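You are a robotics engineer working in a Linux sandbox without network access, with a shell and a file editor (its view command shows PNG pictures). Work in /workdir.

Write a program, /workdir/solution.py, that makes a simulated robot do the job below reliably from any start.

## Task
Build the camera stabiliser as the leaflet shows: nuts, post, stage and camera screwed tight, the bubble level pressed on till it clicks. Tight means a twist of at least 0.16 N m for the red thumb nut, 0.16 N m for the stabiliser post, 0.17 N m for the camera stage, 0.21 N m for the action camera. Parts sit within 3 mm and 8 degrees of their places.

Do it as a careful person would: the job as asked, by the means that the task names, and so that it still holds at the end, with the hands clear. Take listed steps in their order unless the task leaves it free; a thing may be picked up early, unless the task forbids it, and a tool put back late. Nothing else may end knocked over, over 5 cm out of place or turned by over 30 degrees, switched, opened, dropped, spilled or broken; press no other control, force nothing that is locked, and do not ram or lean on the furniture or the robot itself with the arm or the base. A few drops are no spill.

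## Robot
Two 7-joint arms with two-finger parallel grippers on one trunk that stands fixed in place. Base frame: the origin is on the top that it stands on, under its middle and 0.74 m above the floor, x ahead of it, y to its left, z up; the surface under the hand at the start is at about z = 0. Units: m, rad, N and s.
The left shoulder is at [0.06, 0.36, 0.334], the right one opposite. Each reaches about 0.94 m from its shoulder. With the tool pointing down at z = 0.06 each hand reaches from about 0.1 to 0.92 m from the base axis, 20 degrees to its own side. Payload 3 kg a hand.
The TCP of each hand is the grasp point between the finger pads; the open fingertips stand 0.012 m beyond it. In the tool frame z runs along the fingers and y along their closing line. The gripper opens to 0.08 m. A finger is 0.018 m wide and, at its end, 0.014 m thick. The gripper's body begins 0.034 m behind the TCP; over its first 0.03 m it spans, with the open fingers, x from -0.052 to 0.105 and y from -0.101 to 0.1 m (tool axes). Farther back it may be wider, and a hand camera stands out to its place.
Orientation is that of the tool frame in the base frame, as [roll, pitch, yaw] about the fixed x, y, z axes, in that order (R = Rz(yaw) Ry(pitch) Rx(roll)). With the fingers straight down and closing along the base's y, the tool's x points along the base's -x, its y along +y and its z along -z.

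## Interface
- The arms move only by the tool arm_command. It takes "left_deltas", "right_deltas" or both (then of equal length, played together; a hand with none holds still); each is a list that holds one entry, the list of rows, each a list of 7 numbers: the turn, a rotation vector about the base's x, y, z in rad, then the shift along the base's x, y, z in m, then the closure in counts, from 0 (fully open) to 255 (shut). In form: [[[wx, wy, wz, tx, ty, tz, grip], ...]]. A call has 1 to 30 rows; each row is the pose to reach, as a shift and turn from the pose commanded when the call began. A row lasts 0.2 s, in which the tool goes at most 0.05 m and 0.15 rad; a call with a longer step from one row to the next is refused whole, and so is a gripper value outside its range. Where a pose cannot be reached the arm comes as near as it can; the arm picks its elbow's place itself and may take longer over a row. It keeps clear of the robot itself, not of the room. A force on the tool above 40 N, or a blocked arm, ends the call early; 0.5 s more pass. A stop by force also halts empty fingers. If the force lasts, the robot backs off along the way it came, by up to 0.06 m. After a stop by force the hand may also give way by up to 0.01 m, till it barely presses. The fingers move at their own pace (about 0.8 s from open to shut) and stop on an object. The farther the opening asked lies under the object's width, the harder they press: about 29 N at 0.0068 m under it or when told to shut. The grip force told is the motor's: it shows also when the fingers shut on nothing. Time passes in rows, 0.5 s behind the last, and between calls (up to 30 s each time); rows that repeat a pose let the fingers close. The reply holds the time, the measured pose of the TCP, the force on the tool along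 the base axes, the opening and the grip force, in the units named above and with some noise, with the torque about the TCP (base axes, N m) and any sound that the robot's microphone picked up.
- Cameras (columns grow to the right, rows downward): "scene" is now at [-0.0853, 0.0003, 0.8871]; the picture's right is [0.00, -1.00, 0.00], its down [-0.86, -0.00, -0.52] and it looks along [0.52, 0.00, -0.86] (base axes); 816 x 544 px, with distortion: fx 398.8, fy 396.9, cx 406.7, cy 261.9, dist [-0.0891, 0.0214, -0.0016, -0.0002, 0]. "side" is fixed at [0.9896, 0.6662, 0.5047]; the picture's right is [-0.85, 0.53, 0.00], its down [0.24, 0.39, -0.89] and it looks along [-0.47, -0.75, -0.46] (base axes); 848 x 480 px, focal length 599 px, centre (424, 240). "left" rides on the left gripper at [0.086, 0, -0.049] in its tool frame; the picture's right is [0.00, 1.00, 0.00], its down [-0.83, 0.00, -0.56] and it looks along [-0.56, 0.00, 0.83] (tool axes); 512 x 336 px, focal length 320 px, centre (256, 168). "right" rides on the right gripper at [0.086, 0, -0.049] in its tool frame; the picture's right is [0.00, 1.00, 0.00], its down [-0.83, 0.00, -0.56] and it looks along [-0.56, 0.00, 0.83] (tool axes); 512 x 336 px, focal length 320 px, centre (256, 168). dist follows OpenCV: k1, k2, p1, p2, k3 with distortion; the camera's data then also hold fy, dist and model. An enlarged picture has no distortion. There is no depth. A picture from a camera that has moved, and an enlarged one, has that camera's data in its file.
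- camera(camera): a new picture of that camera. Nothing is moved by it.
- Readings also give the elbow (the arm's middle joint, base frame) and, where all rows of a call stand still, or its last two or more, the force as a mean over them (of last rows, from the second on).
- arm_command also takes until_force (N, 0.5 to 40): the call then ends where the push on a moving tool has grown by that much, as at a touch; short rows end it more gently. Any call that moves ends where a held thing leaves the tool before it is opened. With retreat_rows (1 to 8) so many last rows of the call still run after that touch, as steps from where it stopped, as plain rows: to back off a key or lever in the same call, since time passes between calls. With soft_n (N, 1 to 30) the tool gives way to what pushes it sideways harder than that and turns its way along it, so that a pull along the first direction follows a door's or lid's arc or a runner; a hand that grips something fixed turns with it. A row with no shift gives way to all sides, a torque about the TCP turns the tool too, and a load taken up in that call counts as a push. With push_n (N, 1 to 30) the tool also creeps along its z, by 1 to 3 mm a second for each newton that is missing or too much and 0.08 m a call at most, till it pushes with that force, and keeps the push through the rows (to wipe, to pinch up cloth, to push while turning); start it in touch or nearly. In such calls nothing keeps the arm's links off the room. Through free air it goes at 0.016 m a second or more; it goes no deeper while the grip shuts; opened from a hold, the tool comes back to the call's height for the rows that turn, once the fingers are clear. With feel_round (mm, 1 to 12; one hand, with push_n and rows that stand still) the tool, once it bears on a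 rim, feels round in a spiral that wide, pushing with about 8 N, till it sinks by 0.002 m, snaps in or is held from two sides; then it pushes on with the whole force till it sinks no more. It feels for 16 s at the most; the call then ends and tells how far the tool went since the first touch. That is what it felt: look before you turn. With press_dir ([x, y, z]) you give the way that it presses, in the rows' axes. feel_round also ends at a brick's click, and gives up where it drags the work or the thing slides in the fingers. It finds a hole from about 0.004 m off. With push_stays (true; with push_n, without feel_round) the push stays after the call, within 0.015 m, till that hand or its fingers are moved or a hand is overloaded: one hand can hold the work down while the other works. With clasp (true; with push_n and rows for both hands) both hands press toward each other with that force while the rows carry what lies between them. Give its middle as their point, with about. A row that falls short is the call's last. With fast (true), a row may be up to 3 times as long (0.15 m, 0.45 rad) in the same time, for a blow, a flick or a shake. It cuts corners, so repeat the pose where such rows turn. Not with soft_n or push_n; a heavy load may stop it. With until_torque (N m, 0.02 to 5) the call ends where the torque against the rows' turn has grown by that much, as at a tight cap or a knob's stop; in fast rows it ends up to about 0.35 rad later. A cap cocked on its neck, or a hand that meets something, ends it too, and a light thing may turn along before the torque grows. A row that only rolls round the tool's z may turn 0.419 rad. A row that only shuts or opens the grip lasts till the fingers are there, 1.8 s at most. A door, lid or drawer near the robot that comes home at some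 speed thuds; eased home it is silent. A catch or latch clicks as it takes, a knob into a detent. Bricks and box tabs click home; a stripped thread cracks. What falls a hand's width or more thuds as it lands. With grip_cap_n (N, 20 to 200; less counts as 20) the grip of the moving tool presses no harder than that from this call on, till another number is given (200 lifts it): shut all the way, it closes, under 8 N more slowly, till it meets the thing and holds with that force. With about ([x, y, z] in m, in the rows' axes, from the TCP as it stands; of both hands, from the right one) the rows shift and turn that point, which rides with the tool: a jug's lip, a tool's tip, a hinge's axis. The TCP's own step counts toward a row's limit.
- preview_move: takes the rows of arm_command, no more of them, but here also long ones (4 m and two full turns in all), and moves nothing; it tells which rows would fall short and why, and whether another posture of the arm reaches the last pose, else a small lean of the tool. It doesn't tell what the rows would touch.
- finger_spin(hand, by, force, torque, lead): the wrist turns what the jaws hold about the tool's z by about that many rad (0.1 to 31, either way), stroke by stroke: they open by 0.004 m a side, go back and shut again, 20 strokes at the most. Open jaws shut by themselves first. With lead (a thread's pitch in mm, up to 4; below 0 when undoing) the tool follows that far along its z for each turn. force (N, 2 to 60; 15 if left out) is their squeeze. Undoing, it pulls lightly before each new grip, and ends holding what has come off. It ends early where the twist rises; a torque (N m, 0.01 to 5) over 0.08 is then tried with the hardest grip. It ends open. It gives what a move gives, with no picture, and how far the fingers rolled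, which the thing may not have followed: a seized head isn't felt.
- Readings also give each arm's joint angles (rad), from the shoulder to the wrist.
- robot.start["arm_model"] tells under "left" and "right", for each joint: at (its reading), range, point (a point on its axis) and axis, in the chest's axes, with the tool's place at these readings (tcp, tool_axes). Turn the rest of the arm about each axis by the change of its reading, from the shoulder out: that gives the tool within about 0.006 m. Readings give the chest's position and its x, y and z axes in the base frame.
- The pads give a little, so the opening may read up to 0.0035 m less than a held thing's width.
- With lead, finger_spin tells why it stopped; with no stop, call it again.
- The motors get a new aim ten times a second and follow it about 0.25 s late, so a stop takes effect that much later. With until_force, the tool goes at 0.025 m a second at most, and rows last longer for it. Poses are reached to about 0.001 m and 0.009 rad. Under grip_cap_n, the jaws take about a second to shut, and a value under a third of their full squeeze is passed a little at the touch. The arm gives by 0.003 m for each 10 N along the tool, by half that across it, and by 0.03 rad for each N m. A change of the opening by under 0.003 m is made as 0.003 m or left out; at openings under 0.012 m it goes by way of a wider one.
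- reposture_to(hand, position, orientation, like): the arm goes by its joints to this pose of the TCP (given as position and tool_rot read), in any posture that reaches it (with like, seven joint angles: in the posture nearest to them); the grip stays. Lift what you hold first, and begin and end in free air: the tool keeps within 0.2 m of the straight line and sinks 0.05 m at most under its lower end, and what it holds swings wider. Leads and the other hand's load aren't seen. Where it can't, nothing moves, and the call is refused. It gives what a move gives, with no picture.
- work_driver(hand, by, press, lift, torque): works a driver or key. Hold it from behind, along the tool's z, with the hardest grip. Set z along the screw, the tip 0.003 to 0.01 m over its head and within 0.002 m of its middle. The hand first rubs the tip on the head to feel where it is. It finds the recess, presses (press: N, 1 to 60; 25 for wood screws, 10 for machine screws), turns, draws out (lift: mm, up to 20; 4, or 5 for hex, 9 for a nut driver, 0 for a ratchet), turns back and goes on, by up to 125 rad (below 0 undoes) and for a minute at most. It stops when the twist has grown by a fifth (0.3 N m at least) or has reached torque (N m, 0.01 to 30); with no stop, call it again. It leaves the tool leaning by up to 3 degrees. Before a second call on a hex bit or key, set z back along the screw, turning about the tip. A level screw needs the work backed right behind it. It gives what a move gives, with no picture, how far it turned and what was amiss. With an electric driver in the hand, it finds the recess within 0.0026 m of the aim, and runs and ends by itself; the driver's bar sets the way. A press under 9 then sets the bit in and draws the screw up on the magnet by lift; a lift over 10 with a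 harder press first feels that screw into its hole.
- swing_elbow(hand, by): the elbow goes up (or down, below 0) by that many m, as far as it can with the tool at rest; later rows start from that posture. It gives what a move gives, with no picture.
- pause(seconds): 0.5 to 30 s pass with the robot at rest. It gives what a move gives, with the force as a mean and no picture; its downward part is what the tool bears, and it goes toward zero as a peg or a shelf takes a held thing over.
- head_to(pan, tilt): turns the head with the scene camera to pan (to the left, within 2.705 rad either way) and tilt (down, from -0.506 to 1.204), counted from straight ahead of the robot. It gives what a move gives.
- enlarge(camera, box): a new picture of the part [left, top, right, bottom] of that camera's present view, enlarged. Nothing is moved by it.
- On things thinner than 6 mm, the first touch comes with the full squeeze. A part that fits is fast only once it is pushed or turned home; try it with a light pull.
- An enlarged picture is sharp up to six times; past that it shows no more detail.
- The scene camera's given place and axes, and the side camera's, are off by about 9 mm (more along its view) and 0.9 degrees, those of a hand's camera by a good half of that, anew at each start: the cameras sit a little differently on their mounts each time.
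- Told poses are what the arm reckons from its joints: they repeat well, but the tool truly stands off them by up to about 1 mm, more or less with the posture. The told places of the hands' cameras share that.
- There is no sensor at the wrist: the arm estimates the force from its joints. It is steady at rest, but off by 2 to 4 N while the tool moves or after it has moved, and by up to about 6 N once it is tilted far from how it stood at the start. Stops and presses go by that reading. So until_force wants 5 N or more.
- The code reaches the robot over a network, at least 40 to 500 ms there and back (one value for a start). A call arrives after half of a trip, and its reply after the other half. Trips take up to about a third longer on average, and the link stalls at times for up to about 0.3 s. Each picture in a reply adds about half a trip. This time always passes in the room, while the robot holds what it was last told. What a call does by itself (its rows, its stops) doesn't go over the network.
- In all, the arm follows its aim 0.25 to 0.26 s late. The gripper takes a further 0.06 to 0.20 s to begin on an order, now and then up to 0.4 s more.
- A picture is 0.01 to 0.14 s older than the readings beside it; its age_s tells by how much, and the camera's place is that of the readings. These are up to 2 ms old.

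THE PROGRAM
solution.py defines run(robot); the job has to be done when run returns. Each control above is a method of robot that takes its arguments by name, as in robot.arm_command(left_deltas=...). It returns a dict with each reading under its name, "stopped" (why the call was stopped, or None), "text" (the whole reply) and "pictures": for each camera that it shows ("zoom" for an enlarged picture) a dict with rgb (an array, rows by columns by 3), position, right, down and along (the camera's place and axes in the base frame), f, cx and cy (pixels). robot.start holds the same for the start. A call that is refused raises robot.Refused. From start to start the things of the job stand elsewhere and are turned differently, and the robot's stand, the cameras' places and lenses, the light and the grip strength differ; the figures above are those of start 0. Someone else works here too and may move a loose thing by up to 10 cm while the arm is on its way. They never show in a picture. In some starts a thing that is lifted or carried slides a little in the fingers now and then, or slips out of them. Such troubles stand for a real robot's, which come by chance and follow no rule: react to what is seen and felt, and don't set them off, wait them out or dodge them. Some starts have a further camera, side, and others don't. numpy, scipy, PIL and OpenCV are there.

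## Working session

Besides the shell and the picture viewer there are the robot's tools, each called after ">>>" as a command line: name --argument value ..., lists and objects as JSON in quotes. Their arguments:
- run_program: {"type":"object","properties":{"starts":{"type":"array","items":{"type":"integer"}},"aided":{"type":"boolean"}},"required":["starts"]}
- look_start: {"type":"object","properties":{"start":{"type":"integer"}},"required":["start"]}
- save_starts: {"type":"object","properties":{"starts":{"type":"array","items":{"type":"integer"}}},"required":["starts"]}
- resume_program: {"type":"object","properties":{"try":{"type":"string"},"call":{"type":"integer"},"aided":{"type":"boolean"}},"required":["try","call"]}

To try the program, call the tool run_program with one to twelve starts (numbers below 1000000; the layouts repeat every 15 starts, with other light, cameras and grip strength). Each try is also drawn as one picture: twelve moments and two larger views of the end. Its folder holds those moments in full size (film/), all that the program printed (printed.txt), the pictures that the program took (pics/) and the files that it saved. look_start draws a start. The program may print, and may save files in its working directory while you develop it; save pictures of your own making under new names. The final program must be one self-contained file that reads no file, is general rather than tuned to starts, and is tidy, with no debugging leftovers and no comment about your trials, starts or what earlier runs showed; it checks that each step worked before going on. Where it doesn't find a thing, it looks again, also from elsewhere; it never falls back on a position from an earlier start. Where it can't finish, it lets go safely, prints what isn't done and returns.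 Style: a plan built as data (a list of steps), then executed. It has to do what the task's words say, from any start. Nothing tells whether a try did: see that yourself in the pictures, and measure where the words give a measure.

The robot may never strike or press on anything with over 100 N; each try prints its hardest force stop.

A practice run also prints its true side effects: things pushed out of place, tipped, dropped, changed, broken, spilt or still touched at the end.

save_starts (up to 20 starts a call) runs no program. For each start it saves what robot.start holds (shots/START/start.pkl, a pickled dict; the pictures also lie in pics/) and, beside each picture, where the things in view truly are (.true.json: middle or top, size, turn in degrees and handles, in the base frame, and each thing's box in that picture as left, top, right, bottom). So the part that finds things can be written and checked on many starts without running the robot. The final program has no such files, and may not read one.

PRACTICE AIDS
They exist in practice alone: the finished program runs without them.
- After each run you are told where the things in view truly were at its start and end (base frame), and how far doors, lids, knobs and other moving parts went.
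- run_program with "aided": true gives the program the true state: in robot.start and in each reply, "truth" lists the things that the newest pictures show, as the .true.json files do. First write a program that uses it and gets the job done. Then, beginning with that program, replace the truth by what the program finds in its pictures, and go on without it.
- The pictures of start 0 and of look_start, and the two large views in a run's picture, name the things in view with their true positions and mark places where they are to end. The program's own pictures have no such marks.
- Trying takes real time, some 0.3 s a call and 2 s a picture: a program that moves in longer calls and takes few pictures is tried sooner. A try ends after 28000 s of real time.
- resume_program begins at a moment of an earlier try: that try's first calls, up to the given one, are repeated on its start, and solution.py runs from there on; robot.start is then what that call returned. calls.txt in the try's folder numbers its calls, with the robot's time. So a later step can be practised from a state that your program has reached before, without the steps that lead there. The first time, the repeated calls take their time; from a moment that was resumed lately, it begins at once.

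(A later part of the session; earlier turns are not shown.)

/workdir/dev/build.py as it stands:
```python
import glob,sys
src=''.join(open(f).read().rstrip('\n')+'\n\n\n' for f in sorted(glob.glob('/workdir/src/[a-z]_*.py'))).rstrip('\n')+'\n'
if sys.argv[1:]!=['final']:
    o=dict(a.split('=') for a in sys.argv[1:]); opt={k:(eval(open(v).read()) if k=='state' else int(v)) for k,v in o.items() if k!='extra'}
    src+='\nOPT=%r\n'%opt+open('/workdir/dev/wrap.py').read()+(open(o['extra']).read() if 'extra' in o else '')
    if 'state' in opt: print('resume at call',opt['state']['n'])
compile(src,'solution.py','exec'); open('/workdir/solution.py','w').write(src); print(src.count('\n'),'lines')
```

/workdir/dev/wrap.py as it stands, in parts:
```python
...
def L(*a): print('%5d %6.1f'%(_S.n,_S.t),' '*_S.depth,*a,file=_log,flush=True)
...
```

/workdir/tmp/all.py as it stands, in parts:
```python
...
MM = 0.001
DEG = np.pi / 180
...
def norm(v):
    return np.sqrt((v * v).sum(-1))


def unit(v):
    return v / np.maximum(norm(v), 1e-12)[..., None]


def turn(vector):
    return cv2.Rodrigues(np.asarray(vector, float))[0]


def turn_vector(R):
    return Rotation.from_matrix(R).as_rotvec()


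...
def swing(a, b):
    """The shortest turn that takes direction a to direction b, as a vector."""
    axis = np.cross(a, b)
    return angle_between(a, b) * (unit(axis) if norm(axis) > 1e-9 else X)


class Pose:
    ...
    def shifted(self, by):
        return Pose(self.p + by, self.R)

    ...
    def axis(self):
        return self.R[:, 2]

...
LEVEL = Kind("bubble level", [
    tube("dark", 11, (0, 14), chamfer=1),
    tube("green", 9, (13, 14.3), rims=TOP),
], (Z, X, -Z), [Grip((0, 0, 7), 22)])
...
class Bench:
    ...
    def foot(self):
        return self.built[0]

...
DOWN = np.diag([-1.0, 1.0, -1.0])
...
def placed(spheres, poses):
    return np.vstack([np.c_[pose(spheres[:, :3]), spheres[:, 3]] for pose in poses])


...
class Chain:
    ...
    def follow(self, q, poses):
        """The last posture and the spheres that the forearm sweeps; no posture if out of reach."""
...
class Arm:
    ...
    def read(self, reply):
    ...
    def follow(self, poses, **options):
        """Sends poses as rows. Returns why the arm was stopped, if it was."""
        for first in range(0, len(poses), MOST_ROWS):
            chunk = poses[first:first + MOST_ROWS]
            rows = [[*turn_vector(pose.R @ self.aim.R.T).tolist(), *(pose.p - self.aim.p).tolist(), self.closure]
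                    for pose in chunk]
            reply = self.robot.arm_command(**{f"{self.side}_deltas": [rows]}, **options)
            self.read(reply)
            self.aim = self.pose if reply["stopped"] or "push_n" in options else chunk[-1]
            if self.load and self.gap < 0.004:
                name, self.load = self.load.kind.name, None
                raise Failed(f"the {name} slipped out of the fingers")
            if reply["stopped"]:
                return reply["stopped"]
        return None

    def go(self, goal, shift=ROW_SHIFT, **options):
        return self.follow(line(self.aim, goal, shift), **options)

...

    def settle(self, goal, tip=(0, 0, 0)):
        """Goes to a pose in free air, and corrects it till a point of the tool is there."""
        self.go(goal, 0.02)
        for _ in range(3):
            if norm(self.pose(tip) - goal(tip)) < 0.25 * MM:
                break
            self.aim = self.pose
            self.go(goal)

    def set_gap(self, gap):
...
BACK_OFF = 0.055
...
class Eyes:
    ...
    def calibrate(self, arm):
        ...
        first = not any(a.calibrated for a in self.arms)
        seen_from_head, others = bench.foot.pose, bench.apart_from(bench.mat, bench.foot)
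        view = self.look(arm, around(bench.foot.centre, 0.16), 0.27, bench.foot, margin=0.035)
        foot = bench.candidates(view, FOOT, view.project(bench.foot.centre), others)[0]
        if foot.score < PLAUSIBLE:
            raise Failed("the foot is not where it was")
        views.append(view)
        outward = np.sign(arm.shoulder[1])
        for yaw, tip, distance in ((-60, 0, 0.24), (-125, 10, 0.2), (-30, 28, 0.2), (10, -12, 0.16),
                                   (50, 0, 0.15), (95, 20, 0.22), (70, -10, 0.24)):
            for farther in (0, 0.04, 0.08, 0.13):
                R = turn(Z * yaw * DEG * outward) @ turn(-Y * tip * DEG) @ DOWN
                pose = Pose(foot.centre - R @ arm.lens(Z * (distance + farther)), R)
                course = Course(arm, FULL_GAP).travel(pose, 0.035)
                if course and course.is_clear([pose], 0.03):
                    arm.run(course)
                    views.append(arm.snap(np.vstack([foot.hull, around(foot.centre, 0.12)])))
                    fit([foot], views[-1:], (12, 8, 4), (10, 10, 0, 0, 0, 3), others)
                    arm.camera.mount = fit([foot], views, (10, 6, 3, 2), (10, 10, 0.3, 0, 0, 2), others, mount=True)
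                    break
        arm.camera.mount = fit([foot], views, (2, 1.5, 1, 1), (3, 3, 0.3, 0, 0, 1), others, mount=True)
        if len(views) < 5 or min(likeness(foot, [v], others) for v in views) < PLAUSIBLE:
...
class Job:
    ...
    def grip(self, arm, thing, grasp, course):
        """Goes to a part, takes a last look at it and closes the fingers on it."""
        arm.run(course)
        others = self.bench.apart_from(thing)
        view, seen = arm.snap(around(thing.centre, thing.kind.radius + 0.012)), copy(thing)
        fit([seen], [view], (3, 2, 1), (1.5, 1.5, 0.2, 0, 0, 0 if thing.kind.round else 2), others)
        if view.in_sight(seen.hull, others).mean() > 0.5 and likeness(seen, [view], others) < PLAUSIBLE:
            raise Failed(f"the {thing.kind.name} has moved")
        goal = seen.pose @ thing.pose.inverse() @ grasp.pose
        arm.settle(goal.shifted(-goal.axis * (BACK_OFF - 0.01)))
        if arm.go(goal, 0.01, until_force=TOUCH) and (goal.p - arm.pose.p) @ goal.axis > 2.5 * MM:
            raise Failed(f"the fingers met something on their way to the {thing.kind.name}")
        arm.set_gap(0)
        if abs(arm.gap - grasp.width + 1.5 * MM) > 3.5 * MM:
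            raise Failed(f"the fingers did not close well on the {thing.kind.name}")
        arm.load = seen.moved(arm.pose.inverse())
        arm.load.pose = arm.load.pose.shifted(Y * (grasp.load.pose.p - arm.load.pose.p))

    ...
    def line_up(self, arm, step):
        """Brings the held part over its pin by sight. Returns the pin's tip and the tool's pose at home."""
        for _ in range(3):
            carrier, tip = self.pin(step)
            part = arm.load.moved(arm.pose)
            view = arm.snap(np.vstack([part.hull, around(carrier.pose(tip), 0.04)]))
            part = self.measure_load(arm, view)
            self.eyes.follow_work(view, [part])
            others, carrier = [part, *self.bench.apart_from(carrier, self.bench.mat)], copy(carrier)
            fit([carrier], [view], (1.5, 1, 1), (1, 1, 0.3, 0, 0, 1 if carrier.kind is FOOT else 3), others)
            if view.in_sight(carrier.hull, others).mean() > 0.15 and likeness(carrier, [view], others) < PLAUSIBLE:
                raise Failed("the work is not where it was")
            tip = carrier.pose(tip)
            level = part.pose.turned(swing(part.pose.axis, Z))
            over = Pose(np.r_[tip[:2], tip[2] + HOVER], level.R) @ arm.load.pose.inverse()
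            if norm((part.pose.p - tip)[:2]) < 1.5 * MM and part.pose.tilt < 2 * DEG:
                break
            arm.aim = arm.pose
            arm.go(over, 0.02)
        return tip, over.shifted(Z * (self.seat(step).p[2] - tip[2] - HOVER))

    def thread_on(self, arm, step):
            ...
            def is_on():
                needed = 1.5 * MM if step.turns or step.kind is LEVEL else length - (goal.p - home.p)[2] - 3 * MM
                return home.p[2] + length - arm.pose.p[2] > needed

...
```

```bash
cd /workdir; ls runs/014_start15 | head -30; cut -c1-215 runs/014_start15/log.txt | awk 'NR<=4 || NR>=24' | grep -v 'true yaw.*zzz' | head -90; tail -3 runs/014_start15/calls.txt
```

```text
calls.txt
film
film.png
log.txt
pics
printed.txt
solution.py
state01.txt
v0011_1_first_survey.jpg
v0011_2_first_survey.jpg
v0011_3_first_survey.jpg
v0029_4_calibrate.jpg
v0029_5_calibrate.jpg
v0029_6_calibrate.jpg
v0033_7_examine.jpg
v0033_8_examine.jpg
v0041_9_grip.jpg
v0045_10_line_up.jpg
v0054_11_sight.jpg
    0    0.0  === STEP 0 look round wall 0
    0    0.0  > first_survey
    1    0.8   . r arm_ n1 g0  p [ 475.6 -233.6  354.3] yaw -0.1 tilt 0.1 F [0.0, 0.0, 0.0] T [0.01, 0.0, 0.01] gap 80.0 gf 0 q  
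    2    1.6   . r arm_ n1 g0  p [ 475.4 -233.9  379.7] yaw -0.1 tilt 0.1 F [-1.8, -1.0, -0.1] T [0.1, -0.17, -0.08] gap 80.0 gf 0 q  
   11    9.4   large counterweight [ 572.1 -390.2    0. ] yaw -2.2 tilt 0.0 s0.45 | err [1.1 1.8 0. ] true yaw 117.0 tilt 0
   11    9.4   small counterweight [ 425.5 -353.7    9.1] yaw -0.8 tilt 32.4 s0.58 | err [-0.6  1.9 -0.1] true yaw 2.0 tilt 30
   11    9.4   red thumb nut [ 336.6 -240.4   14.2] yaw -146.7 tilt 91.5 s0.57 | err [-1.3  1.8  1. ] true yaw 81.0 tilt 90
   11    9.4   bearing ring [669.9 -48.5   9.2] yaw 0.4 tilt 40.2 s0.49 | err [1.4 2.7 0.3] true yaw -159.0 tilt 40
   11    9.4  cpu first_survey 16
   11    9.4  === STEP 1 put on a large counterweight wall 27
   11    9.4  > fetch 
   11    9.4   > calibrate right
   12   29.9    . r arm_ n16 g0  p [430.9   4.  212.2] yaw -0.0 tilt 0.3 F [-1.1, -2.3, 0.4] T [0.06, -0.27, -0.11] gap 80.0 gf 0 q [ 0.2  0.1  0.5  2.3 -0.1  0.8  0.8] 
   14   33.5    . r arm_ n9 g0  p [472.5 -35.1 187.9] yaw 60.0 tilt 0.2 F [-0.5, -0.1, 2.0] T [0.07, -0.06, 0.01] gap 80.0 gf 0 q [ 0.1  0.2  0.6  2.3 -0.1  0.7 -0.3] 
   16   36.6    . r arm_ n10 g0  p [520.5 -38.5 148.7] yaw 125.0 tilt 9.8 F [-0.8, -1.0, 2.6] T [0.1, -0.17, -0.07] gap 80.0 gf 0 q [-0.1  0.4  0.7  2.2 -0.1  0.7 -1.5] 
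   18   40.3    . r arm_ n14 g0  p [426.2 -39.9 129. ] yaw 30.0 tilt 28.2 F [-0.4, -0.7, 3.3] T [-0.05, 0.04, -0.02] gap 80.0 gf 0 q [ 1.4  0.3 -0.7  2.7 -0.2 -0.2  0.5] 
   20   43.1    . r arm_ n9 g0  p [492.5  -0.6 158. ] yaw -10.2 tilt 12.3 F [-0.6, -0.6, 1.3] T [-0.09, -0.09, -0.11] gap 80.0 gf 0 q [0.6 0.3 0.1 2.1 0.2 0.9 0.7] 
   22   45.5    . r arm_ n7 g0  p [495.7  -2.3 113.1] yaw -49.9 tilt 0.2 F [-0.1, 0.8, 1.9] T [-0.05, 0.06, -0.08] gap 80.0 gf 0 q  
   24   52.5    . r arm_ n30 g0  p [500.4  59.2 141.5] yaw -173.9 tilt 15.1 F [-1.2, 0.1, 3.1] T [0.07, -0.25, -0.03] gap 80.0 gf 0 q [ 0.4  0.6  0.5  1.8 -0.5  1.1 -2.1] 
   25   55.3    . r arm_ n11 g0  p [501.9  79.1 150.9] yaw -94.9 tilt 19.8 F [-1.6, -1.0, 2.4] T [0.29, -0.17, -0.07] gap 80.0 gf 0 q [ 0.3  0.7  0.7  1.6 -0.7  1.3 -3.4] 
   27   62.4    . r arm_ n30 g0  p [490.7  37.2 182.2] yaw 25.4 tilt 3.3 F [-0.2, 0.2, 2.1] T [-0.12, -0.08, 0.0] gap 80.0 gf 0 q [ 0.5  0.3  0.2  2.1 -0.   0.8  0.3] 
   28   65.6    . r arm_ n13 g0  p [486.5  20.3 194.1] yaw -70.3 tilt 9.8 F [-0.3, 0.6, 0.8] T [0.09, -0.07, -0.26] gap 80.0 gf 0 q [0.7 0.2 0.  2.2 0.2 0.7 1.7] 
   29   65.6    mount [-5.7 -2.8 -2.9] [-0.3 -0.4  0. ] [157.9 138.9 111. ]
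   29   65.6    mat [504.8  -0.3   0. ] yaw 89.7 tilt 0.0 s0.54
   29   65.6    leaflet [258.5  35.8   0.1] yaw 89.7 tilt 0.0 s0.65
   29   65.6    wooden peg [420.  275.2  12. ] yaw 0.9 tilt 0.0 s0.35
   29   65.6    stabiliser foot [494.3  -0.7  12. ] yaw 89.7 tilt 0.0 s0.00 | err [-0.7 -0.7 -0.1] true yaw 90.0 tilt 0
   29   65.6    action camera [526.6 273.9  36. ] yaw 89.1 tilt 91.0 s0.62 | err [0.7 0.3 0.3] true yaw 89.0 tilt 90
   29   65.6    gimbal handle [410.5 248.7  71.8] yaw -145.4 tilt 2.0 s0.59 | err [ 1.2  0.6 -0. ] true yaw -147.0 tilt 1
   29   65.6    stabiliser post [409.6 200.2  12. ] yaw 1.2 tilt 0.0 s0.49 | err [-0.4  0.2 -0.5] true yaw 90.0 tilt 0
   29   65.6    red thumb nut [372.7 -51.5  12. ] yaw -0.1 tilt 0.0 s0.70 | err [-1.3 -0.5 -0. ] true yaw -92.0 tilt 0
   29   65.6    bubble level [656.2 108.2  12. ] yaw -0.3 tilt 0.0 s0.59 | err [ 1.2 -0.8  0.1] true yaw -105.0 tilt 0
   29   65.6    camera stage [485.3 297.   12. ] yaw 0.5 tilt 0.0 s0.59 | err [ 1.3  1.  -0. ] true yaw 102.0 tilt 0
   29   65.6    small counterweight [ 493.4 -150.5   12. ] yaw 0.0 tilt 0.0 s0.57 | err [-1.6 -1.5 -0.5] true yaw 82.0 tilt 0
   29   65.6    top collar [643.4 302.3  12. ] yaw -1.1 tilt 0.0 s0.51 | err [ 2.4  0.3 -0.5] true yaw -47.0 tilt 0
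   29   65.6    large counterweight [ 619.8 -233.1   12. ] yaw -1.5 tilt 0.0 s0.51 | err [-1.2 -2.1 -0. ] true yaw -150.0 tilt 0
   29   65.6    large counterweight [ 408.9 -161.9   12. ] yaw -1.4 tilt 0.0 s0.50 | err [-2.1 -0.9 -0. ] true yaw -104.0 tilt 0
   29   65.6    large counterweight [ 307.8 -319.5   -0. ] yaw -1.3 tilt 0.0 s0.45 | err [-3.2 -0.5 -0. ] true yaw -131.0 tilt 0
   29   65.6    large counterweight [ 568.9 -394.    -0. ] yaw -2.5 tilt 0.0 s0.45 | err [-2.1 -2.  -0. ] true yaw 117.0 tilt 0
   29   65.6    small counterweight [ 422.5 -356.7    9.1] yaw -1.1 tilt 32.4 s0.58 | err [-3.6 -1.1 -0.1] true yaw 2.0 tilt 30
   29   65.6    red thumb nut [ 334.3 -242.9   14.2] yaw -147.0 tilt 91.5 s0.57 | err [-3.6 -0.7  1. ] true yaw 81.0 tilt 90
   29   65.6    bearing ring [668.5 -52.7   9.2] yaw 0.1 tilt 40.2 s0.49 | err [ 0.1 -1.6  0.3] true yaw -159.0 tilt 40
   29   65.6   > examine right large counterweight
   30   69.4    . r arm_ n10 g0  p [ 380.4 -161.6  137.3] yaw 0.3 tilt 0.1 F [0.2, 0.3, 2.8] T [0.05, 0.02, -0.03] gap 80.0 gf 0 q [ 0.5 -0.1  0.   2.8  0.   0.4  0.5] 
   32   73.1    . r arm_ n13 g0  p [ 410.7 -168.4  103.9] yaw 89.9 tilt 0.1 F [-1.4, 0.9, 2.5] T [-0.16, -0.25, -0.02] gap 80.0 gf 0 q [ 0.5  0.1 -0.   2.7  0.   0.3 -1.1] 
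   33   73.1    large counterweight [ 410.2 -162.    12. ] yaw -1.4 tilt 0.0 s0.56 | err [-0.8 -1.   0. ] true yaw -104.0 tilt 0
   33   73.1   > grip right large counterweight  
   34   75.1    . r arm_ n2 g63  p [ 409.6 -162.5   79.8] yaw 88.8 tilt 0.2 F [-1.0, -1.1, 3.4] T [-0.03, -0.12, -0.02] gap 60.0 gf 0 q  
   35   75.1    likeness grip 0.57 large counterweight [ 410.3 -161.8   12.1] yaw -1.4 tilt 0.0 s0.56 | err [-0.7 -0.8  0.1] true yaw -104.0 tilt 0
   36   76.2    . r arm_ n1 g63  p [ 410.  -162.4   70.7] yaw 88.7 tilt 0.2 F [0.3, -1.4, 1.5] T [0.1, 0.1, 0.04] gap 60.0 gf 0 q  
   37   77.0    . r arm_ n1 g63  p [ 409.8 -161.4   70.7] yaw 88.8 tilt 0.2 F [0.4, -1.7, 1.3] T [0.15, 0.11, 0.1] gap 60.0 gf 0 q  
   38   77.8    . r arm_ n1 g63  p [ 411.  -161.7   70.5] yaw 88.3 tilt 0.3 F [0.3, -0.3, 1.1] T [0.02, 0.09, 0.0] gap 60.0 gf 0 q  
   39   78.7    . r arm_ n1 g63  p [ 411.  -161.7   70.6] yaw 88.3 tilt 0.3 F [0.3, -0.2, 1.1] T [0.02, 0.1, 0.01] gap 60.0 gf 0 q  
   40   81.1    . r arm_ n5 g63 {'until_force': 8} p [ 410.1 -162.    25.5] yaw 88.6 tilt 0.0 F [-0.9, 0.3, 4.0] T [-0.02, 0.01, -0.08] gap 60.0 gf 0 q  
   41   82.7    . r arm_ n1 g255  p [ 409.9 -162.    25.4] yaw 88.6 tilt 0.0 F [-1.0, 0.6, 3.9] T [0.0, -0.01, -0.09] gap 45.2 gf 33 q  
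   41   82.7    grasp [ 410.2 -162.    25.5] yaw -91.4 tilt 180.0 gap 60 margin 18 cost 0.26 load [-0.3  0.  13.3] yaw -90.0 tilt 180.0
   42   84.0   . r arm_ n3 g255  p [ 410.  -161.4   45.5] yaw 88.6 tilt 0.0 F [0.0, -0.3, -1.7] T [0.0, -0.04, -0.13] gap 45.2 gf 33 q  
   43   85.0   . r arm_ n2 g255  p [ 410.3 -161.8   80.2] yaw 88.6 tilt 0.0 F [-2.1, -0.5, -0.1] T [0.21, -0.18, -0.06] gap 45.2 gf 33 q  
   44   87.9  . r arm_ n11 g255  p [493.9  71.6 109. ] yaw 14.7 tilt 0.1 F [-0.7, 0.4, 1.0] T [0.01, -0.17, -0.08] gap 45.2 gf 33 q [ 1.   0.5 -0.2  2.   0.2  0.7  0.4] 
   44   87.9  > thread_on right 
   44   87.9   > line_up right 
   45   87.9    likeness measure_load 0.55 large counterweight [493.4  71.2  96.9] yaw -75.3 tilt 0.3 s0.56 | err [-1.6 -0.9  0.9] true yaw -178.0 tilt 0
   45   87.9    likeness line_up 0.36 stabiliser foot [493.5  -0.8  12.1] yaw 89.6 tilt 0.0 s0.00 | err [-1.5 -0.8 -0. ] true yaw 90.0 tilt 0
   45   87.9    tip [494.   71.2  65.9] home [494.3  71.7  36.2] yaw -165.3 tilt 179.7 load [ 0.4 -0.4 12.2] yaw -90.0 tilt 179.7 foot [493.5  -0.8  12. ] yaw 89.6 tilt 0.0
   46   89.3   . r arm_ n2 g255  p [494.1  72.   81.7] yaw 14.8 tilt 0.2 F [-1.9, -1.0, 0.3] T [0.09, -0.23, -0.13] gap 45.2 gf 33 q  
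   47   90.1   . r arm_ n1 g255  p [494.9  71.9  80.7] yaw 14.8 tilt 0.3 F [-0.4, 0.1, 1.4] T [-0.02, -0.06, -0.11] gap 45.2 gf 33 q  
   48   90.9   . r arm_ n1 g255  p [494.5  71.2  81.3] yaw 14.3 tilt 0.6 F [-0.3, 0.6, 0.6] T [-0.05, -0.03, -0.02] gap 45.2 gf 33 q  
   49   91.8   . r arm_ n1 g255  p [493.9  71.9  80.3] yaw 14.8 tilt 0.3 F [-1.8, -0.1, 0.0] T [0.12, -0.23, 0.01] gap 45.2 gf 33 q  
   50   94.5   . r arm_ n9 g255 {'until_force': 8} p [493.7  71.4  37.2] yaw 14.8 tilt 0.2 F [-0.7, 0.3, 1.4] T [-0.01, -0.11, 0.07] gap 45.2 gf 32 q [ 1.   0.7 -0.2  1.9  0.2  0.5  0.4] stopped in row 9 (right hand
   51   95.6  . r arm_ n1 g72  p [493.6  71.4  37.1] yaw 14.8 tilt 0.3 F [-1.0, 0.5, 1.6] T [-0.04, -0.12, 0.08] gap 57.2 gf 0 q  
   52   96.8  . r arm_ n3 g72  p [494.1  71.6  92.1] yaw 14.8 tilt 0.7 F [-0.6, -0.2, 0.2] T [0.1, -0.06, 0.01] gap 57.2 gf 0 q  
   52   96.8  > sight right 
   53   98.2   . r arm_ n3 g0  p [481.2  72.  124.5] yaw 0.0 tilt 0.2 F [-1.5, 0.5, 2.0] T [-0.15, -0.15, -0.17] gap 80.0 gf 0 q  
   54   98.2   height -0.6 large counterweight [494.8  71.3  23.4] yaw 89.5 tilt 0.0 s0.38 | err [-0.2 -0.7 -0.6] true yaw -178.0 tilt 0 foot [494.3  -0.8  12. ] yaw 89.5 tilt 0.0
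   54   98.2  END left 17
52 96.8 s arm_command
53 98.2 s arm_command
54 98.3 s enlarge
```

```bash
cd /workdir; grep -h 'stopped in row' runs/014_start1*/log.txt | cut -c170-; cat > dev/x1.py <<'E'
def extra(job):
    a=job.arms[0]; rng=np.random.default_rng(0); E={}
    goal=Pose((.5,-.15,.22),DOWN)
    a.go(goal)
    def err(tag): E.setdefault(tag,[]).append(np.r_[(a.pose.p-a.aim.p)*1000,turn_vector(a.pose.R@a.aim.R.T)/DEG])
    for i in range(6):
        g=Pose(goal.p+rng.normal(size=3)*(.05,.05,0),turn(Z*rng.uniform(-1,2))@DOWN)
        a.go(g.shifted(Z*.03)); err('travel')
        a.follow([a.aim]); err('still1')
        a.follow([a.aim]*3); err('still3')
        a.go(g,.02); err('down fast')
        a.go(g.shifted(Z*.03)); a.go(g,.004); err('down slow')
        a.go(g.shifted(Z*.03)); a.go(g,.02,until_force=8); err('down guarded')
        a.go(g.shifted(-Z*.003),.02,until_force=8); err('3mm guarded')
        a.go(a.aim.shifted(X*.0005),until_force=8); err('.5mm x guarded')
        a.go(a.aim.shifted(Y*.0005)); err('.5mm y')
        a.go(a.aim.shifted(Y*.0005)); err('.5mm y again')
    np.set_printoptions(precision=2,suppress=True)
    for k,v in E.items(): L(k,'\n',np.array(v).T[:5])
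E
python dev/build.py extra=dev/x1.py
```

```text
9  0.2  0.5  0.4] stopped in row 9 (right hand): the force on the tool changed by as much as was asked; the commanded pose now lies on the row's line, as far along as the tool got
-0.1  0.5  0.7] stopped in row 6 (right hand): the force on the tool changed by as much as was asked; the commanded pose now lies on the row's line, as far along as the tool got
-0.   0.5  0.7] stopped in row 2 (right hand): the force on the tool changed by as much as was asked; the commanded pose now lies on the row's line, as far along as the tool got
t tool went since the first touch: [-0.0006, -0.0016, -0.024] | stopped in row 3 (right hand): it sank and bears again, or is held from two sides; the commanded pose is now the measured one
1891 lines
```

>>> run_program --starts '[15]'

```text
start 15: the program ran to its end; ended at 89 s after 73 calls; force stops 0; side effects: none; picture: runs/015_start15/film.png
truly, at the start (base frame, m): large counterweight middle [0.311, -0.319, 0.005], turned -131.0 degrees; large counterweight middle [0.411, -0.161, 0.017], turned -104.0 degrees; small counterweight middle [0.495, -0.149, 0.017], turned 82.0 degrees; large counterweight middle [0.621, -0.231, 0.017], turned -150.0 degrees; large counterweight middle [0.571, -0.392, 0.005], turned 117.0 degrees; small counterweight middle [0.426, -0.358, 0.013], turned 2.0 degrees; bearing ring middle [0.671, -0.051, 0.012], turned -159.0 degrees; gimbal handle middle [0.395, 0.27, 0.052], turned -147.0 degrees; top collar middle [0.641, 0.302, 0.018], turned -47.0 degrees; red thumb nut middle [0.374, -0.051, 0.019], turned -92.0 degrees; red thumb nut middle [0.331, -0.241, 0.013], turned 81.0 degrees; stabiliser post middle [0.41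, 0.2, 0.095], turned 90.0 degrees; camera stage middle [0.484, 0.296, 0.026], turned 102.0 degrees; action camera middle [0.551, 0.274, 0.032], turned 89.0 degrees; bubble level middle [0.655, 0.109, 0.019], turned -105.0 degrees; stabiliser foot middle [0.495, 0.0, 0.039], turned 90.0 degrees
truly, at the end (base frame, m): large counterweight middle [0.311, -0.319, 0.005], turned -131.0 degrees; large counterweight middle [0.411, -0.161, 0.017], turned -104.0 degrees; small counterweight middle [0.495, -0.149, 0.017], turned 82.0 degrees; large counterweight middle [0.621, -0.231, 0.017], turned -150.0 degrees; large counterweight middle [0.571, -0.392, 0.005], turned 117.0 degrees; small counterweight middle [0.426, -0.358, 0.013], turned 2.0 degrees; bearing ring middle [0.671, -0.051, 0.012], turned -159.0 degrees; gimbal handle middle [0.395, 0.27, 0.052], turned -147.0 degrees; top collar middle [0.641, 0.302, 0.018], turned -47.0 degrees; red thumb nut middle [0.374, -0.051, 0.019], turned -92.0 degrees; red thumb nut middle [0.331, -0.241, 0.013], turned 81.0 degrees; stabiliser post middle [0.41, 0.2, 0.095], turned 90.0 degrees; camera stage middle [0.484, 0.296, 0.026], turned 102.0 degrees; action camera middle [0.551, 0.274, 0.032], turned 89.0 degrees; bubble level middle [0.655, 0.109, 0.019], turned -105.0 degrees; stabiliser foot middle [0.495, 0.0, 0.039], turned 90.0 degrees
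left 19 t 89.2 wall 62
```

```bash
cd /workdir; grep -v ' \. r ' $(ls -d runs/015*)/log.txt | cut -c1-60 | paste - - - - - - | sed 's/  */ /g; s/\t/ /g'
```

```text
 73 89.2 travel   [[ 0.31 -0.12 0.09 -0.25 0.11 0.03]  [-0.69 0.02 -0.43 -0.06 -0.18 -0.02]  [-0.1 -0.3 -0.1 -0.2 -0.8 -0.8 ]  [-0.1 -0.14 0.06 0.08 0.12 -0.16]  [ 0.04 -0.04 -0.2 -0.04 -0.09 0.07]]
 73 89.2 still1   [[ 0.01 -0.12 0.09 0.05 -0.19 0.23]  [-0.19 0.22 -0.23 -0.16 -0.28 -0.42]  [-0.7 -0.5 -0.5 -0.3 -0.7 -0.7 ]  [-0.15 -0.14 0.02 0.16 0.15 -0.11]  [ 0.01 -0.04 -0.23 0.11 -0.2 0.05]]
 73 89.2 still3   [[ 0.01 -0.12 0.09 0.05 -0.19 0.23]  [-0.19 0.22 -0.23 -0.16 -0.28 -0.42]  [-0.7 -0.4 -0.5 -0.3 -0.7 -0.8 ]  [-0.15 -0.14 0.02 0.13 0.15 -0.11]  [ 0.01 -0.04 -0.23 0.06 -0.2 0.05]]
 73 89.2 down fast   [[ 0.31 -0.12 0.19 0.35 -0.29 0.33]  [ 0.11 0.12 -0.13 -0.56 -0.68 -0.12]  [ 0. 0.1 -0.5 -0.8 -0.7 -0.7 ]  [-0.15 -0.14 -0.05 0.19 0.02 -0.16]  [ 0.01 -0.04 -0.14 0.16 0.01 0.07]]
 73 89.2 down slow   [[ 0.01 -0.12 -0.01 0.25 -0.19 -0.07]  [-0.09 0.42 0.07 -0.26 -0.38 -0.52]  [-0.2 -0.8 -0.2 -0.6 -0.2 -0.7 ]  [-0.15 -0.2 0.02 0.16 0.02 -0.16]  [ 0.01 0.12 -0.23 0.11 0.01 0.07]]
 73 89.2 down guarded   [[ 0.21 0.18 -0.31 -0.65 -0.19 -0.27]  [ 0.11 0.22 -0.33 -0.36 -0.38 -0.02]  [-0.6 -0.1 -0.4 -0.1 -0.4 -0.5 ]  [-0.15 -0.09 -0.05 0.16 0.03 -0.17]  [ 0.01 0.07 -0.14 0.11 0.01 0.15]]
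 73 89.2 3mm guarded   [[ 0.11 -0.02 -0.21 -0.35 0.01 -0.07]  [ 0.01 -0.08 -0.33 -0.16 -0.48 -0.12]  [-0.3 -0.6 -0.6 -0.7 -0.7 -0.6 ]  [-0.15 -0.2 0.02 0.13 0.06 -0.16]  [ 0.01 0.12 -0.23 0.06 -0.1 0.07]]
 73 89.2 .5mm x guarded   [[-0.29 -0.42 -0.71 0.25 0.21 -0.57]  [ 0.01 -0.08 -0.33 -0.56 -0.28 -0.02]  [ 0. -0.5 -0.5 -0.4 -0.5 -0.5 ]  [-0.15 -0.14 0.02 0.13 0.03 -0.11]  [ 0.01 -0.04 -0.23 0.06 0.01 0.04]]
 73 89.2 .5mm y   [[-0.39 -0.42 -0.71 0.35 -0.09 -0.57]  [-0.49 -0.58 -0.83 0.14 -0.68 -0.52]  [ 0. -0.5 -0.5 -0.5 -0.3 -0.5 ]  [-0.15 -0.14 0.02 0.13 0.06 -0.11]  [ 0.01 -0.04 -0.23 0.06 -0.1 0.04]]
 73 89.2 .5mm y again   [[-0.39 -0.32 -0.61 0.35 0.01 -0.47]  [ 0.41 0.22 -0.33 -0.46 -0.28 -0.12]  [-0.4 -0.5 -0.5 -0.6 -0.3 -0.5 ]  [-0.15 -0.14 0.02 0.13 0.03 -0.11]  [ 0.01 -0.04 -0.23 0.06 0.01 0.04]]
 73 89.2 END left 19     
```

```bash
cd /workdir; grep -A24 '> thread_on' runs/014_start16/log.txt | cut -c1-190; grep mount runs/014_start16/log.txt; python - <<'E'
import cv2,glob,numpy as np
fs=sorted(glob.glob('/workdir/runs/014_start16/v*line_up*'))[:1]+sorted(glob.glob('/workdir/runs/014_start16/v*sight*'))+sorted(glob.glob('/workdir/runs/014_start16/v*examine*'))
ims=[cv2.imread(f) for f in fs]; print([i.shape for i in ims])
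cv2.imwrite('/workdir/tmp/m.png',np.vstack([np.hstack(ims[:2]),np.hstack(ims[2:4])]))
E
```

```text
   42   83.6  > thread_on right 
   42   83.6   > line_up right 
   43   83.6    likeness measure_load 0.54 large counterweight [495.1 -29.1  97.6] yaw -90.2 tilt 0.2 s0.53 | err [-0.9 -1.1  1.6] true yaw -20.0 tilt 0
   43   83.6    likeness line_up 0.32 stabiliser foot [ 495.2 -100.8   12.2] yaw 89.7 tilt 0.0 s0.00 | err [ 0.2 -0.8  0.1] true yaw 90.0 tilt 0
   43   83.6    tip [495.6 -28.8  66. ] home [495.8 -27.7  35.3] yaw -179.9 tilt 179.5 load [ 0.2 -1.  11.2] yaw -89.7 tilt 179.5 foot [ 495.3 -100.7   12.1] yaw 89.7 tilt 0.0
   44   85.0   . r arm_ n2 g255  p [496.2 -28.1  80.7] yaw 0.1 tilt 0.3 F [0.4, -1.5, 0.0] T [0.28, -0.16, -0.17] gap 45.5 gf 35 q  
   45   85.8   . r arm_ n1 g255  p [496.1 -27.   79.6] yaw 0.1 tilt 0.8 F [1.6, -1.1, -0.5] T [0.14, -0.02, -0.23] gap 45.5 gf 35 q  
   46   86.6   . r arm_ n1 g255  p [496.1 -28.1  80.5] yaw 0.1 tilt 0.8 F [1.1, -0.6, -0.5] T [-0.01, -0.03, -0.22] gap 45.5 gf 35 q  
   47   87.4   . r arm_ n1 g255  p [495.4 -27.3  80.2] yaw 0.1 tilt 0.4 F [1.6, -0.6, -1.8] T [0.22, 0.12, -0.1] gap 45.5 gf 35 q  
   48   89.2   . r arm_ n9 g255 {'until_force': 8} p [495.7 -27.4  60.9] yaw 0.1 tilt 0.4 F [1.6, -0.4, 1.5] T [-0.02, 0.18, -0.1] gap 45.5 gf 35 q [ 0.6  0.5  0.   2.2 -0.1  0.5  0.7] stopp
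   49   90.8   . r arm_ n5 g255  p [495.3 -27.9 107.3] yaw 0.1 tilt 0.4 F [-0.3, -0.3, -2.6] T [0.06, -0.05, -0.28] gap 45.5 gf 34 q  
   49   90.8   > line_up right 
   50   90.8    likeness measure_load 0.56 large counterweight [494.7 -28.7  96.2] yaw -90.2 tilt 0.1 s0.53 | err [-0.3 -0.7  2.2] true yaw -20.0 tilt 0
   50   90.8    likeness line_up 0.29 stabiliser foot [ 495.7 -100.7   12.2] yaw 89.7 tilt 0.0 s0.00 | err [ 0.7 -0.7  0.1] true yaw 90.0 tilt 0
   50   90.8    tip [496.1 -28.7  66. ] home [496.4 -27.7  35. ] yaw -179.9 tilt 179.6 load [ 0.3 -1.  10.9] yaw -89.7 tilt 179.6 foot [ 495.7 -100.7   12.1] yaw 89.7 tilt 0.0
   51   92.3   . r arm_ n2 g255  p [495.7 -27.7  79.7] yaw 0.1 tilt 0.4 F [0.0, -0.7, -1.7] T [0.04, -0.21, -0.03] gap 45.5 gf 35 q  
   52   93.1   . r arm_ n1 g255  p [496.8 -28.   80.3] yaw 0.1 tilt 0.4 F [-0.1, -0.8, -1.7] T [0.05, -0.36, 0.0] gap 45.5 gf 35 q  
   53   93.9   . r arm_ n1 g255  p [496.7 -28.   79.8] yaw 0.1 tilt 0.4 F [0.3, -0.3, -1.3] T [0.03, -0.34, 0.03] gap 45.5 gf 35 q  
   54   94.7   . r arm_ n1 g255  p [495.7 -27.9  79.3] yaw 0.1 tilt 0.4 F [1.1, -0.1, -1.2] T [0.01, -0.03, 0.0] gap 45.5 gf 35 q  
   55   95.7   . r arm_ n9 g255 {'until_force': 8} p [495.7 -27.3  77.7] yaw 0.1 tilt 0.4 F [0.7, -0.6, -1.1] T [0.1, 0.01, -0.29] gap 45.5 gf 35 q [ 0.6  0.4  0.1  2.2 -0.   0.5  0.7] stopp
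   56  101.9   . r arm_ n3 g255 {'push_n': 8, 'feel_round': 4} p [495.5 -28.3  36.5] yaw 0.2 tilt 0.0 F [0.7, -0.2, 1.0] T [0.17, 0.01, -0.06] gap 45.5 gf 35 q  the right tool went since the
   57  102.7   . r arm_ n1 g255 {'until_force': 8} p [495.5 -28.3  36.5] yaw 0.2 tilt 0.0 F [-0.4, -0.8, 3.1] T [0.18, 0.0, -0.06] gap 45.5 gf 35 q  
   58  104.2  . r arm_ n1 g71  p [495.5 -28.4  36.6] yaw 0.2 tilt 0.0 F [0.5, -0.1, 0.6] T [0.15, 0.05, -0.1] gap 57.5 gf 0 q  
   59  105.3  . r arm_ n3 g71  p [495.1 -28.9  89.9] yaw 0.2 tilt 0.0 F [0.0, -1.6, -0.2] T [0.19, 0.0, -0.11] gap 57.5 gf 0 q  
   59  105.3  > sight right 
   27   61.1    mount [-3.1 -3.2 -0.6] [0.2 0.4 0.4] [127.7 108.5  87.5]
[(336, 512, 3), (336, 512, 3), (336, 512, 3), (336, 512, 3)]
```

View /workdir/tmp/m.png

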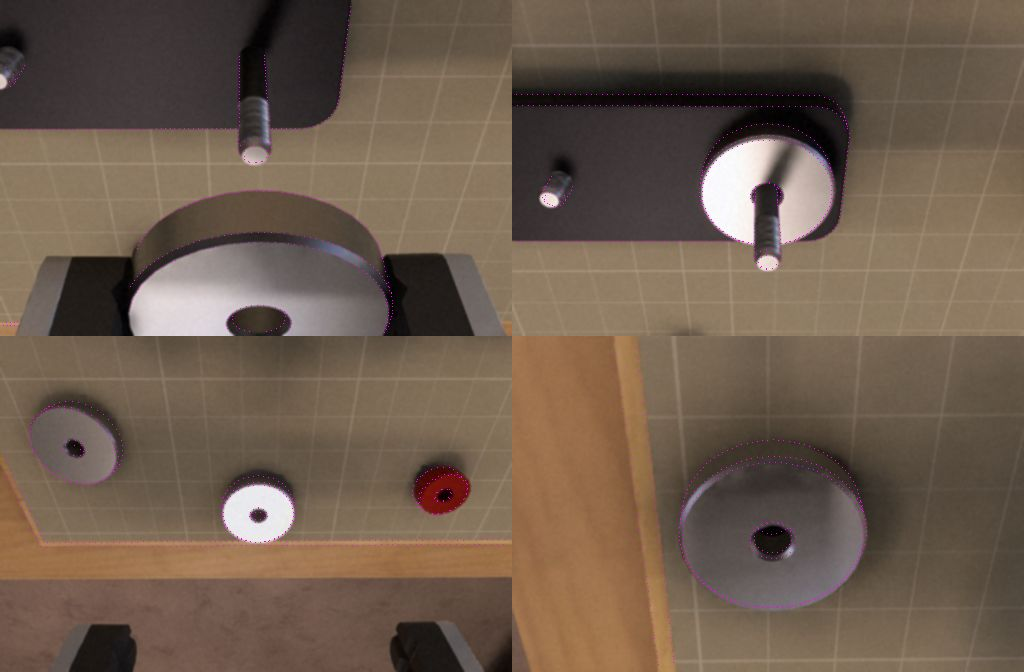

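```bash
cd /workdir; cat > dev/ed.py <<'E'
def ed(name,*pairs):
    p='/workdir/src/'+name+'.py'; s=open(p).read()
    for a,b in zip(pairs[::2],pairs[1::2]):
        assert s.count(a)==1,(s.count(a),a)
        s=s.replace(a,b)
    open(p,'w').write(s)
E
python - <<'E'
import sys; sys.path.insert(0,'/workdir/dev')
from ed import ed
ed('d_arm','''            self.aim = self.pose if reply["stopped"] or "push_n" in options else chunk[-1]
''','''            if reply["stopped"] and "until_force" in options and len(poses) > 1:
                way = unit(chunk[-1].p - self.aim.p)
                self.aim = self.aim.shifted(way * (way @ (self.pose.p - self.aim.p)))
            else:
                self.aim = self.pose if reply["stopped"] or "push_n" in options else chunk[-1]
''','''        self.aim = self.pose
        if self.follow(course.rows)''','''        self.relax()
        if self.follow(course.rows)''','''    def settle(self, goal, tip=(0, 0, 0)):
        """Goes to a pose in free air, and corrects it till a point of the tool is there."""
        self.go(goal, 0.02)
        for _ in range(3):
            if norm(self.pose(tip) - goal(tip)) < 0.25 * MM:
                break
            self.aim = self.pose
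            self.go(goal)
''','''    def relax(self):
        """In free air: takes the measured pose for the commanded one if the two have parted."""
        if norm(self.pose.p - self.aim.p) > 1.3 * MM or norm(turn_vector(self.pose.R @ self.aim.R.T)) > 0.6 * DEG:
            self.aim = self.pose

    def settle(self, goal, tip):
        """Comes down to a pose in free air, and again till a point of the tool is well placed."""
        self.go(goal, 0.01)
        for _ in range(2):
            miss = (self.pose(tip) - goal(tip)) * (1, 1, 0)
            if norm(miss) > 0.5 * MM:
                self.aim = self.aim.shifted(0.7 * miss)
                self.follow([goal.shifted(Z * z * MM) for z in (6, 6, 3, 0)])
''')
ed('f_job','''        arm.settle(goal.shifted(-goal.axis * (BACK_OFF - 0.01)))
''','''        arm.go(goal.shifted(-goal.axis * (BACK_OFF - 0.01)))
''','''            arm.aim = arm.pose
            arm.go(over, 0.02)
''','''            arm.go(over, 0.02)
''','''                needed = 1.5 * MM if step.turns or step.kind is LEVEL else length - (goal.p - home.p)[2] - 3 * MM
''','''                needed = 1.5 * MM if step.turns or step.kind is LEVEL else min(length - 8 * MM, 20 * MM)
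''','''        for yaw, tip, distance in ((-60, 0, 0.24), (-125, 10, 0.2), (-30, 28, 0.2), (10, -12, 0.16),
                                   (50, 0, 0.15), (95, 20, 0.22), (70, -10, 0.24)):
''','''        for yaw, tip, distance, along in ((55, 0, 0.2, 0.06), (30, 25, 0.22, -0.07), (0, 0, 0.14, -0.07),
                                          (-10, -12, 0.15, 0.07), (-50, 20, 0.2, 0.07), (-90, 0, 0.24, 0),
                                          (-130, 10, 0.18, -0.06), (-175, 0, 0.16, 0.03)):
''','''                pose = Pose(foot.centre - R @ arm.lens(Z * (distance + farther)), R)
''','''                pose = Pose(foot.centre + Y * along - R @ arm.lens(Z * (distance + farther)), R)
''','''            arm.aim = arm.pose
            arm.go(Pose(np.r_[axis[:2], max(arm.pose.p[2], home.p[2])], turn(swing(arm.pose.axis, -Z)) @ arm.pose.R))
''','''            arm.relax()
            arm.go(Pose(np.r_[axis[:2], max(arm.aim.p[2], home.p[2])], turn(swing(arm.aim.axis, -Z)) @ arm.aim.R))
''')
E
python dev/build.py
```

```text
1881 lines
```

>>> run_program --starts '[15,17,25]' --aided true

```text
start 15: the program ran to its end; ended at 222 s after 127 calls; force stops 0; side effects: none; picture: runs/016_start15/film.png
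truly, at the start (base frame, m): large counterweight middle [0.311, -0.319, 0.005], turned -131.0 degrees; large counterweight middle [0.411, -0.161, 0.017], turned -104.0 degrees; small counterweight middle [0.495, -0.149, 0.017], turned 82.0 degrees; large counterweight middle [0.621, -0.231, 0.017], turned -150.0 degrees; large counterweight middle [0.571, -0.392, 0.005], turned 117.0 degrees; small counterweight middle [0.426, -0.358, 0.013], turned 2.0 degrees; bearing ring middle [0.671, -0.051, 0.012], turned -159.0 degrees; gimbal handle middle [0.395, 0.27, 0.052], turned -147.0 degrees; top collar middle [0.641, 0.302, 0.018], turned -47.0 degrees; red thumb nut middle [0.374, -0.051, 0.019], turned -92.0 degrees; red thumb nut middle [0.331, -0.241, 0.013], turned 81.0 degrees; stabiliser post middle [0.41, 0.2, 0.095], turned 90.0 degrees; camera stage middle [0.484, 0.296, 0.026], turned 102.0 degrees; action camera middle [0.551, 0.274, 0.032], turned 89.0 degrees; bubble level middle [0.655, 0.109, 0.019], turned -105.0 degrees; stabiliser foot middle [0.495, 0.0, 0.039], turned 90.0 degrees
truly, at the end (base frame, m): large counterweight middle [0.311, -0.319, 0.005], turned -131.0 degrees; large counterweight middle [0.496, 0.07, 0.029], turned -108.0 degrees; small counterweight middle [0.495, -0.149, 0.017], turned 82.0 degrees; large counterweight middle [0.495, -0.074, 0.029], turned -73.0 degrees; large counterweight middle [0.571, -0.392, 0.005], turned 117.0 degrees; small counterweight middle [0.426, -0.358, 0.013], turned 2.0 degrees; bearing ring middle [0.671, -0.051, 0.012], turned -159.0 degrees; gimbal handle middle [0.395, 0.27, 0.052], turned -147.0 degrees; top collar middle [0.641, 0.302, 0.018], turned -47.0 degrees; red thumb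 nut middle [0.374, -0.051, 0.019], turned -92.0 degrees; red thumb nut middle [0.331, -0.241, 0.013], turned 81.0 degrees; stabiliser post middle [0.41, 0.2, 0.095], turned 90.0 degrees; camera stage middle [0.484, 0.296, 0.026], turned 102.0 degrees; action camera middle [0.551, 0.274, 0.032], turned 89.0 degrees; bubble level middle [0.655, 0.109, 0.019], turned -105.0 degrees; tour t-shirt middle [0.286, -0.486, 0.035], its own corners (two of the hem, then the upper outer ends) [[0.262, -0.426, 0.001], [0.309, -0.477, 0.001], [0.275, -0.592, 0.001], [0.247, -0.511, 0.001]], the middle of its top edge [0.264, -0.502, 0.077], 17% lying open
put on a large counterweight: the arm was held up on its way
put on a large counterweight: the fingers did not close well on the large counterweight
put on a large counterweight: found no place to look from
put on a large counterweight: found no place to look from
put on a large counterweight: found no place to look from
put on a large counterweight: found no place to look from
put on a large counterweight: found no place to look from
put on a large counterweight: found no place to look from
left 16 t 199.8 wall 286

start 17: the program ran to its end; ended at 698 s after 378 calls; force stops 0; side effects: none; picture: runs/016_start17/film.png
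truly, at the start (base frame, m): large counterweight middle [0.59, -0.055, 0.017], turned -90.0 degrees; large counterweight middle [0.472, -0.225, 0.017], turned 42.0 degrees; small counterweight middle [0.303, -0.273, 0.005], turned 148.0 degrees; large counterweight middle [0.402, -0.356, 0.015], turned -125.0 degrees; large counterweight middle [0.567, -0.416, 0.005], turned -33.0 degrees; small counterweight middle [0.611, -0.164, 0.017], turned -88.0 degrees; bearing ring middle [0.521, 0.341, 0.016], turned -10.0 degrees; gimbal handle middle [0.293, 0.26, 0.014], turned 146.0 degrees; top collar middle [0.62, 0.031, 0.018], turned 68.0 degrees; red thumb nut middle [0.632, -0.372, 0.007], turned -25.0 degrees; red thumb nut middle [0.452, -0.132, 0.019], turned -91.0 degrees; stabiliser post middle [0.41, 0.2, 0.095], turned 90.0 degrees; camera stage middle [0.382, 0.078, 0.026], turned 119.0 degrees; action camera middle [0.56, 0.176, 0.032], turned -178.0 degrees; bubble level middle [0.402, 0.012, 0.019], turned 0.0 degrees; stabiliser foot middle [0.495, 0.0, 0.039], turned 90.0 degrees
truly, at the end (base frame, m): large counterweight middle [0.497, 0.072, 0.029], turned 7.0 degrees; large counterweight middle [0.497, -0.072, 0.029], turned 117.0 degrees; small counterweight middle [0.497, -0.072, 0.049], turned 149.0 degrees; large counterweight middle [0.497, -0.071, 0.039], turned -83.0 degrees; large counterweight middle [0.496, 0.073, 0.039], turned -124.0 degrees; small counterweight middle [0.496, 0.072, 0.048], turned -179.0 degrees; bearing ring middle [0.521, 0.341, 0.016], turned -10.0 degrees; gimbal handle middle [0.293, 0.26, 0.014], turned 146.0 degrees; top collar middle [0.62, 0.031, 0.018], turned 68.0 degrees; red thumb nut middle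 [0.497, -0.072, 0.068], turned -44.0 degrees; red thumb nut middle [0.496, 0.072, 0.06], turned -94.0 degrees; stabiliser post middle [0.41, 0.2, 0.095], turned 90.0 degrees; camera stage middle [0.382, 0.078, 0.026], turned 119.0 degrees; action camera middle [0.56, 0.176, 0.032], turned -178.0 degrees; bubble level middle [0.402, 0.012, 0.019], turned 0.0 degrees; tour t-shirt middle [0.286, -0.486, 0.035], its own corners (two of the hem, then the upper outer ends) [[0.262, -0.426, 0.001], [0.309, -0.477, 0.001], [0.275, -0.592, 0.001], [0.247, -0.511, 0.001]], the middle of its top edge [0.265, -0.502, 0.077], 17% lying open
put on a small counterweight: found no place to look from
screw on a thumb nut: the work is not where it was
screw on a thumb nut: found no place to look from
screw on a thumb nut: found no place to look from
screw on a thumb nut: found no place to look from
screw on a thumb nut: found no place to look from
screw on a thumb nut: the red thumb nut has moved
left 11 t 697.9 wall 1021

start 25: the program ran to its end; ended at 10176 s after 9312 calls; force stops 0; side effects: none; picture: runs/016_start25/film.png
truly, at the start (base frame, m): large counterweight middle [0.392, -0.093, 0.017], turned 114.0 degrees; large counterweight middle [0.374, -0.181, 0.017], turned 74.0 degrees; small counterweight middle [0.565, -0.338, 0.017], turned 143.0 degrees; large counterweight middle [0.404, -0.25, 0.017], turned 14.0 degrees; large counterweight middle [0.608, -0.132, 0.017], turned -1.0 degrees; small counterweight middle [0.65, -0.049, 0.017], turned -141.0 degrees; bearing ring middle [0.459, 0.349, 0.016], turned 58.0 degrees; gimbal handle middle [0.568, 0.165, 0.026], turned -97.0 degrees; top collar middle [0.671, 0.098,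 0.013], turned 57.0 degrees; red thumb nut middle [0.463, -0.392, 0.007], turned 39.0 degrees; red thumb nut middle [0.566, -0.27, 0.019], turned 37.0 degrees; stabiliser post middle [0.41, 0.2, 0.095], turned 90.0 degrees; camera stage middle [0.389, 0.094, 0.026], turned 94.0 degrees; action camera middle [0.601, 0.302, 0.032], turned -51.0 degrees; bubble level middle [0.631, 0.054, 0.019], turned 126.0 degrees; stabiliser foot middle [0.495, 0.0, 0.039], turned 90.0 degrees
truly, at the end (base frame, m): large counterweight middle [0.498, 0.066, 0.029], turned 34.0 degrees; large counterweight middle [0.498, 0.067, 0.039], turned -20.0 degrees; small counterweight middle [0.491, -0.077, 0.048], turned -125.0 degrees; large counterweight middle [0.491, -0.077, 0.039], turned 105.0 degrees; large counterweight middle [0.492, -0.077, 0.029], turned -78.0 degrees; small counterweight middle [0.498, 0.067, 0.048], turned -67.0 degrees; bearing ring middle [0.459, 0.349, 0.016], turned 58.0 degrees; gimbal handle middle [0.568, 0.165, 0.026], turned -97.0 degrees; top collar middle [0.684, 0.096, 0.006], turned 49.0 degrees; red thumb nut middle [0.491, -0.077, 0.06], turned -169.0 degrees; red thumb nut middle [0.498, 0.067, 0.06], turned -154.0 degrees; stabiliser post middle [0.495, -0.005, 0.107], turned -119.0 degrees; camera stage middle [0.389, 0.094, 0.026], turned 93.0 degrees; action camera middle [0.601, 0.302, 0.032], turned -51.0 degrees; bubble level middle [0.631, 0.054, 0.019], turned 126.0 degrees; tour t-shirt middle [0.286, -0.486, 0.035], its own corners (two of the hem, then the upper outer ends) [[0.262, -0.426, 0.001], [0.309, -0.477, 0.001], [0.275, -0.592, 0.001], [0.247, -0.511, 0.001]], the middle of its top edge [0.264, -0.502, 0.077], 17%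 lying open
screw on a thumb nut: the work is not where it was
screw on the post: the stabiliser post does not get tight
screw on the post: found no place to look from
screw on the post: found no place to look from
screw on the post: found no place to look from
screw on the post: found no place to look from
screw on the post: found no place to look from
left 9 t 10175.9 wall 16978
```

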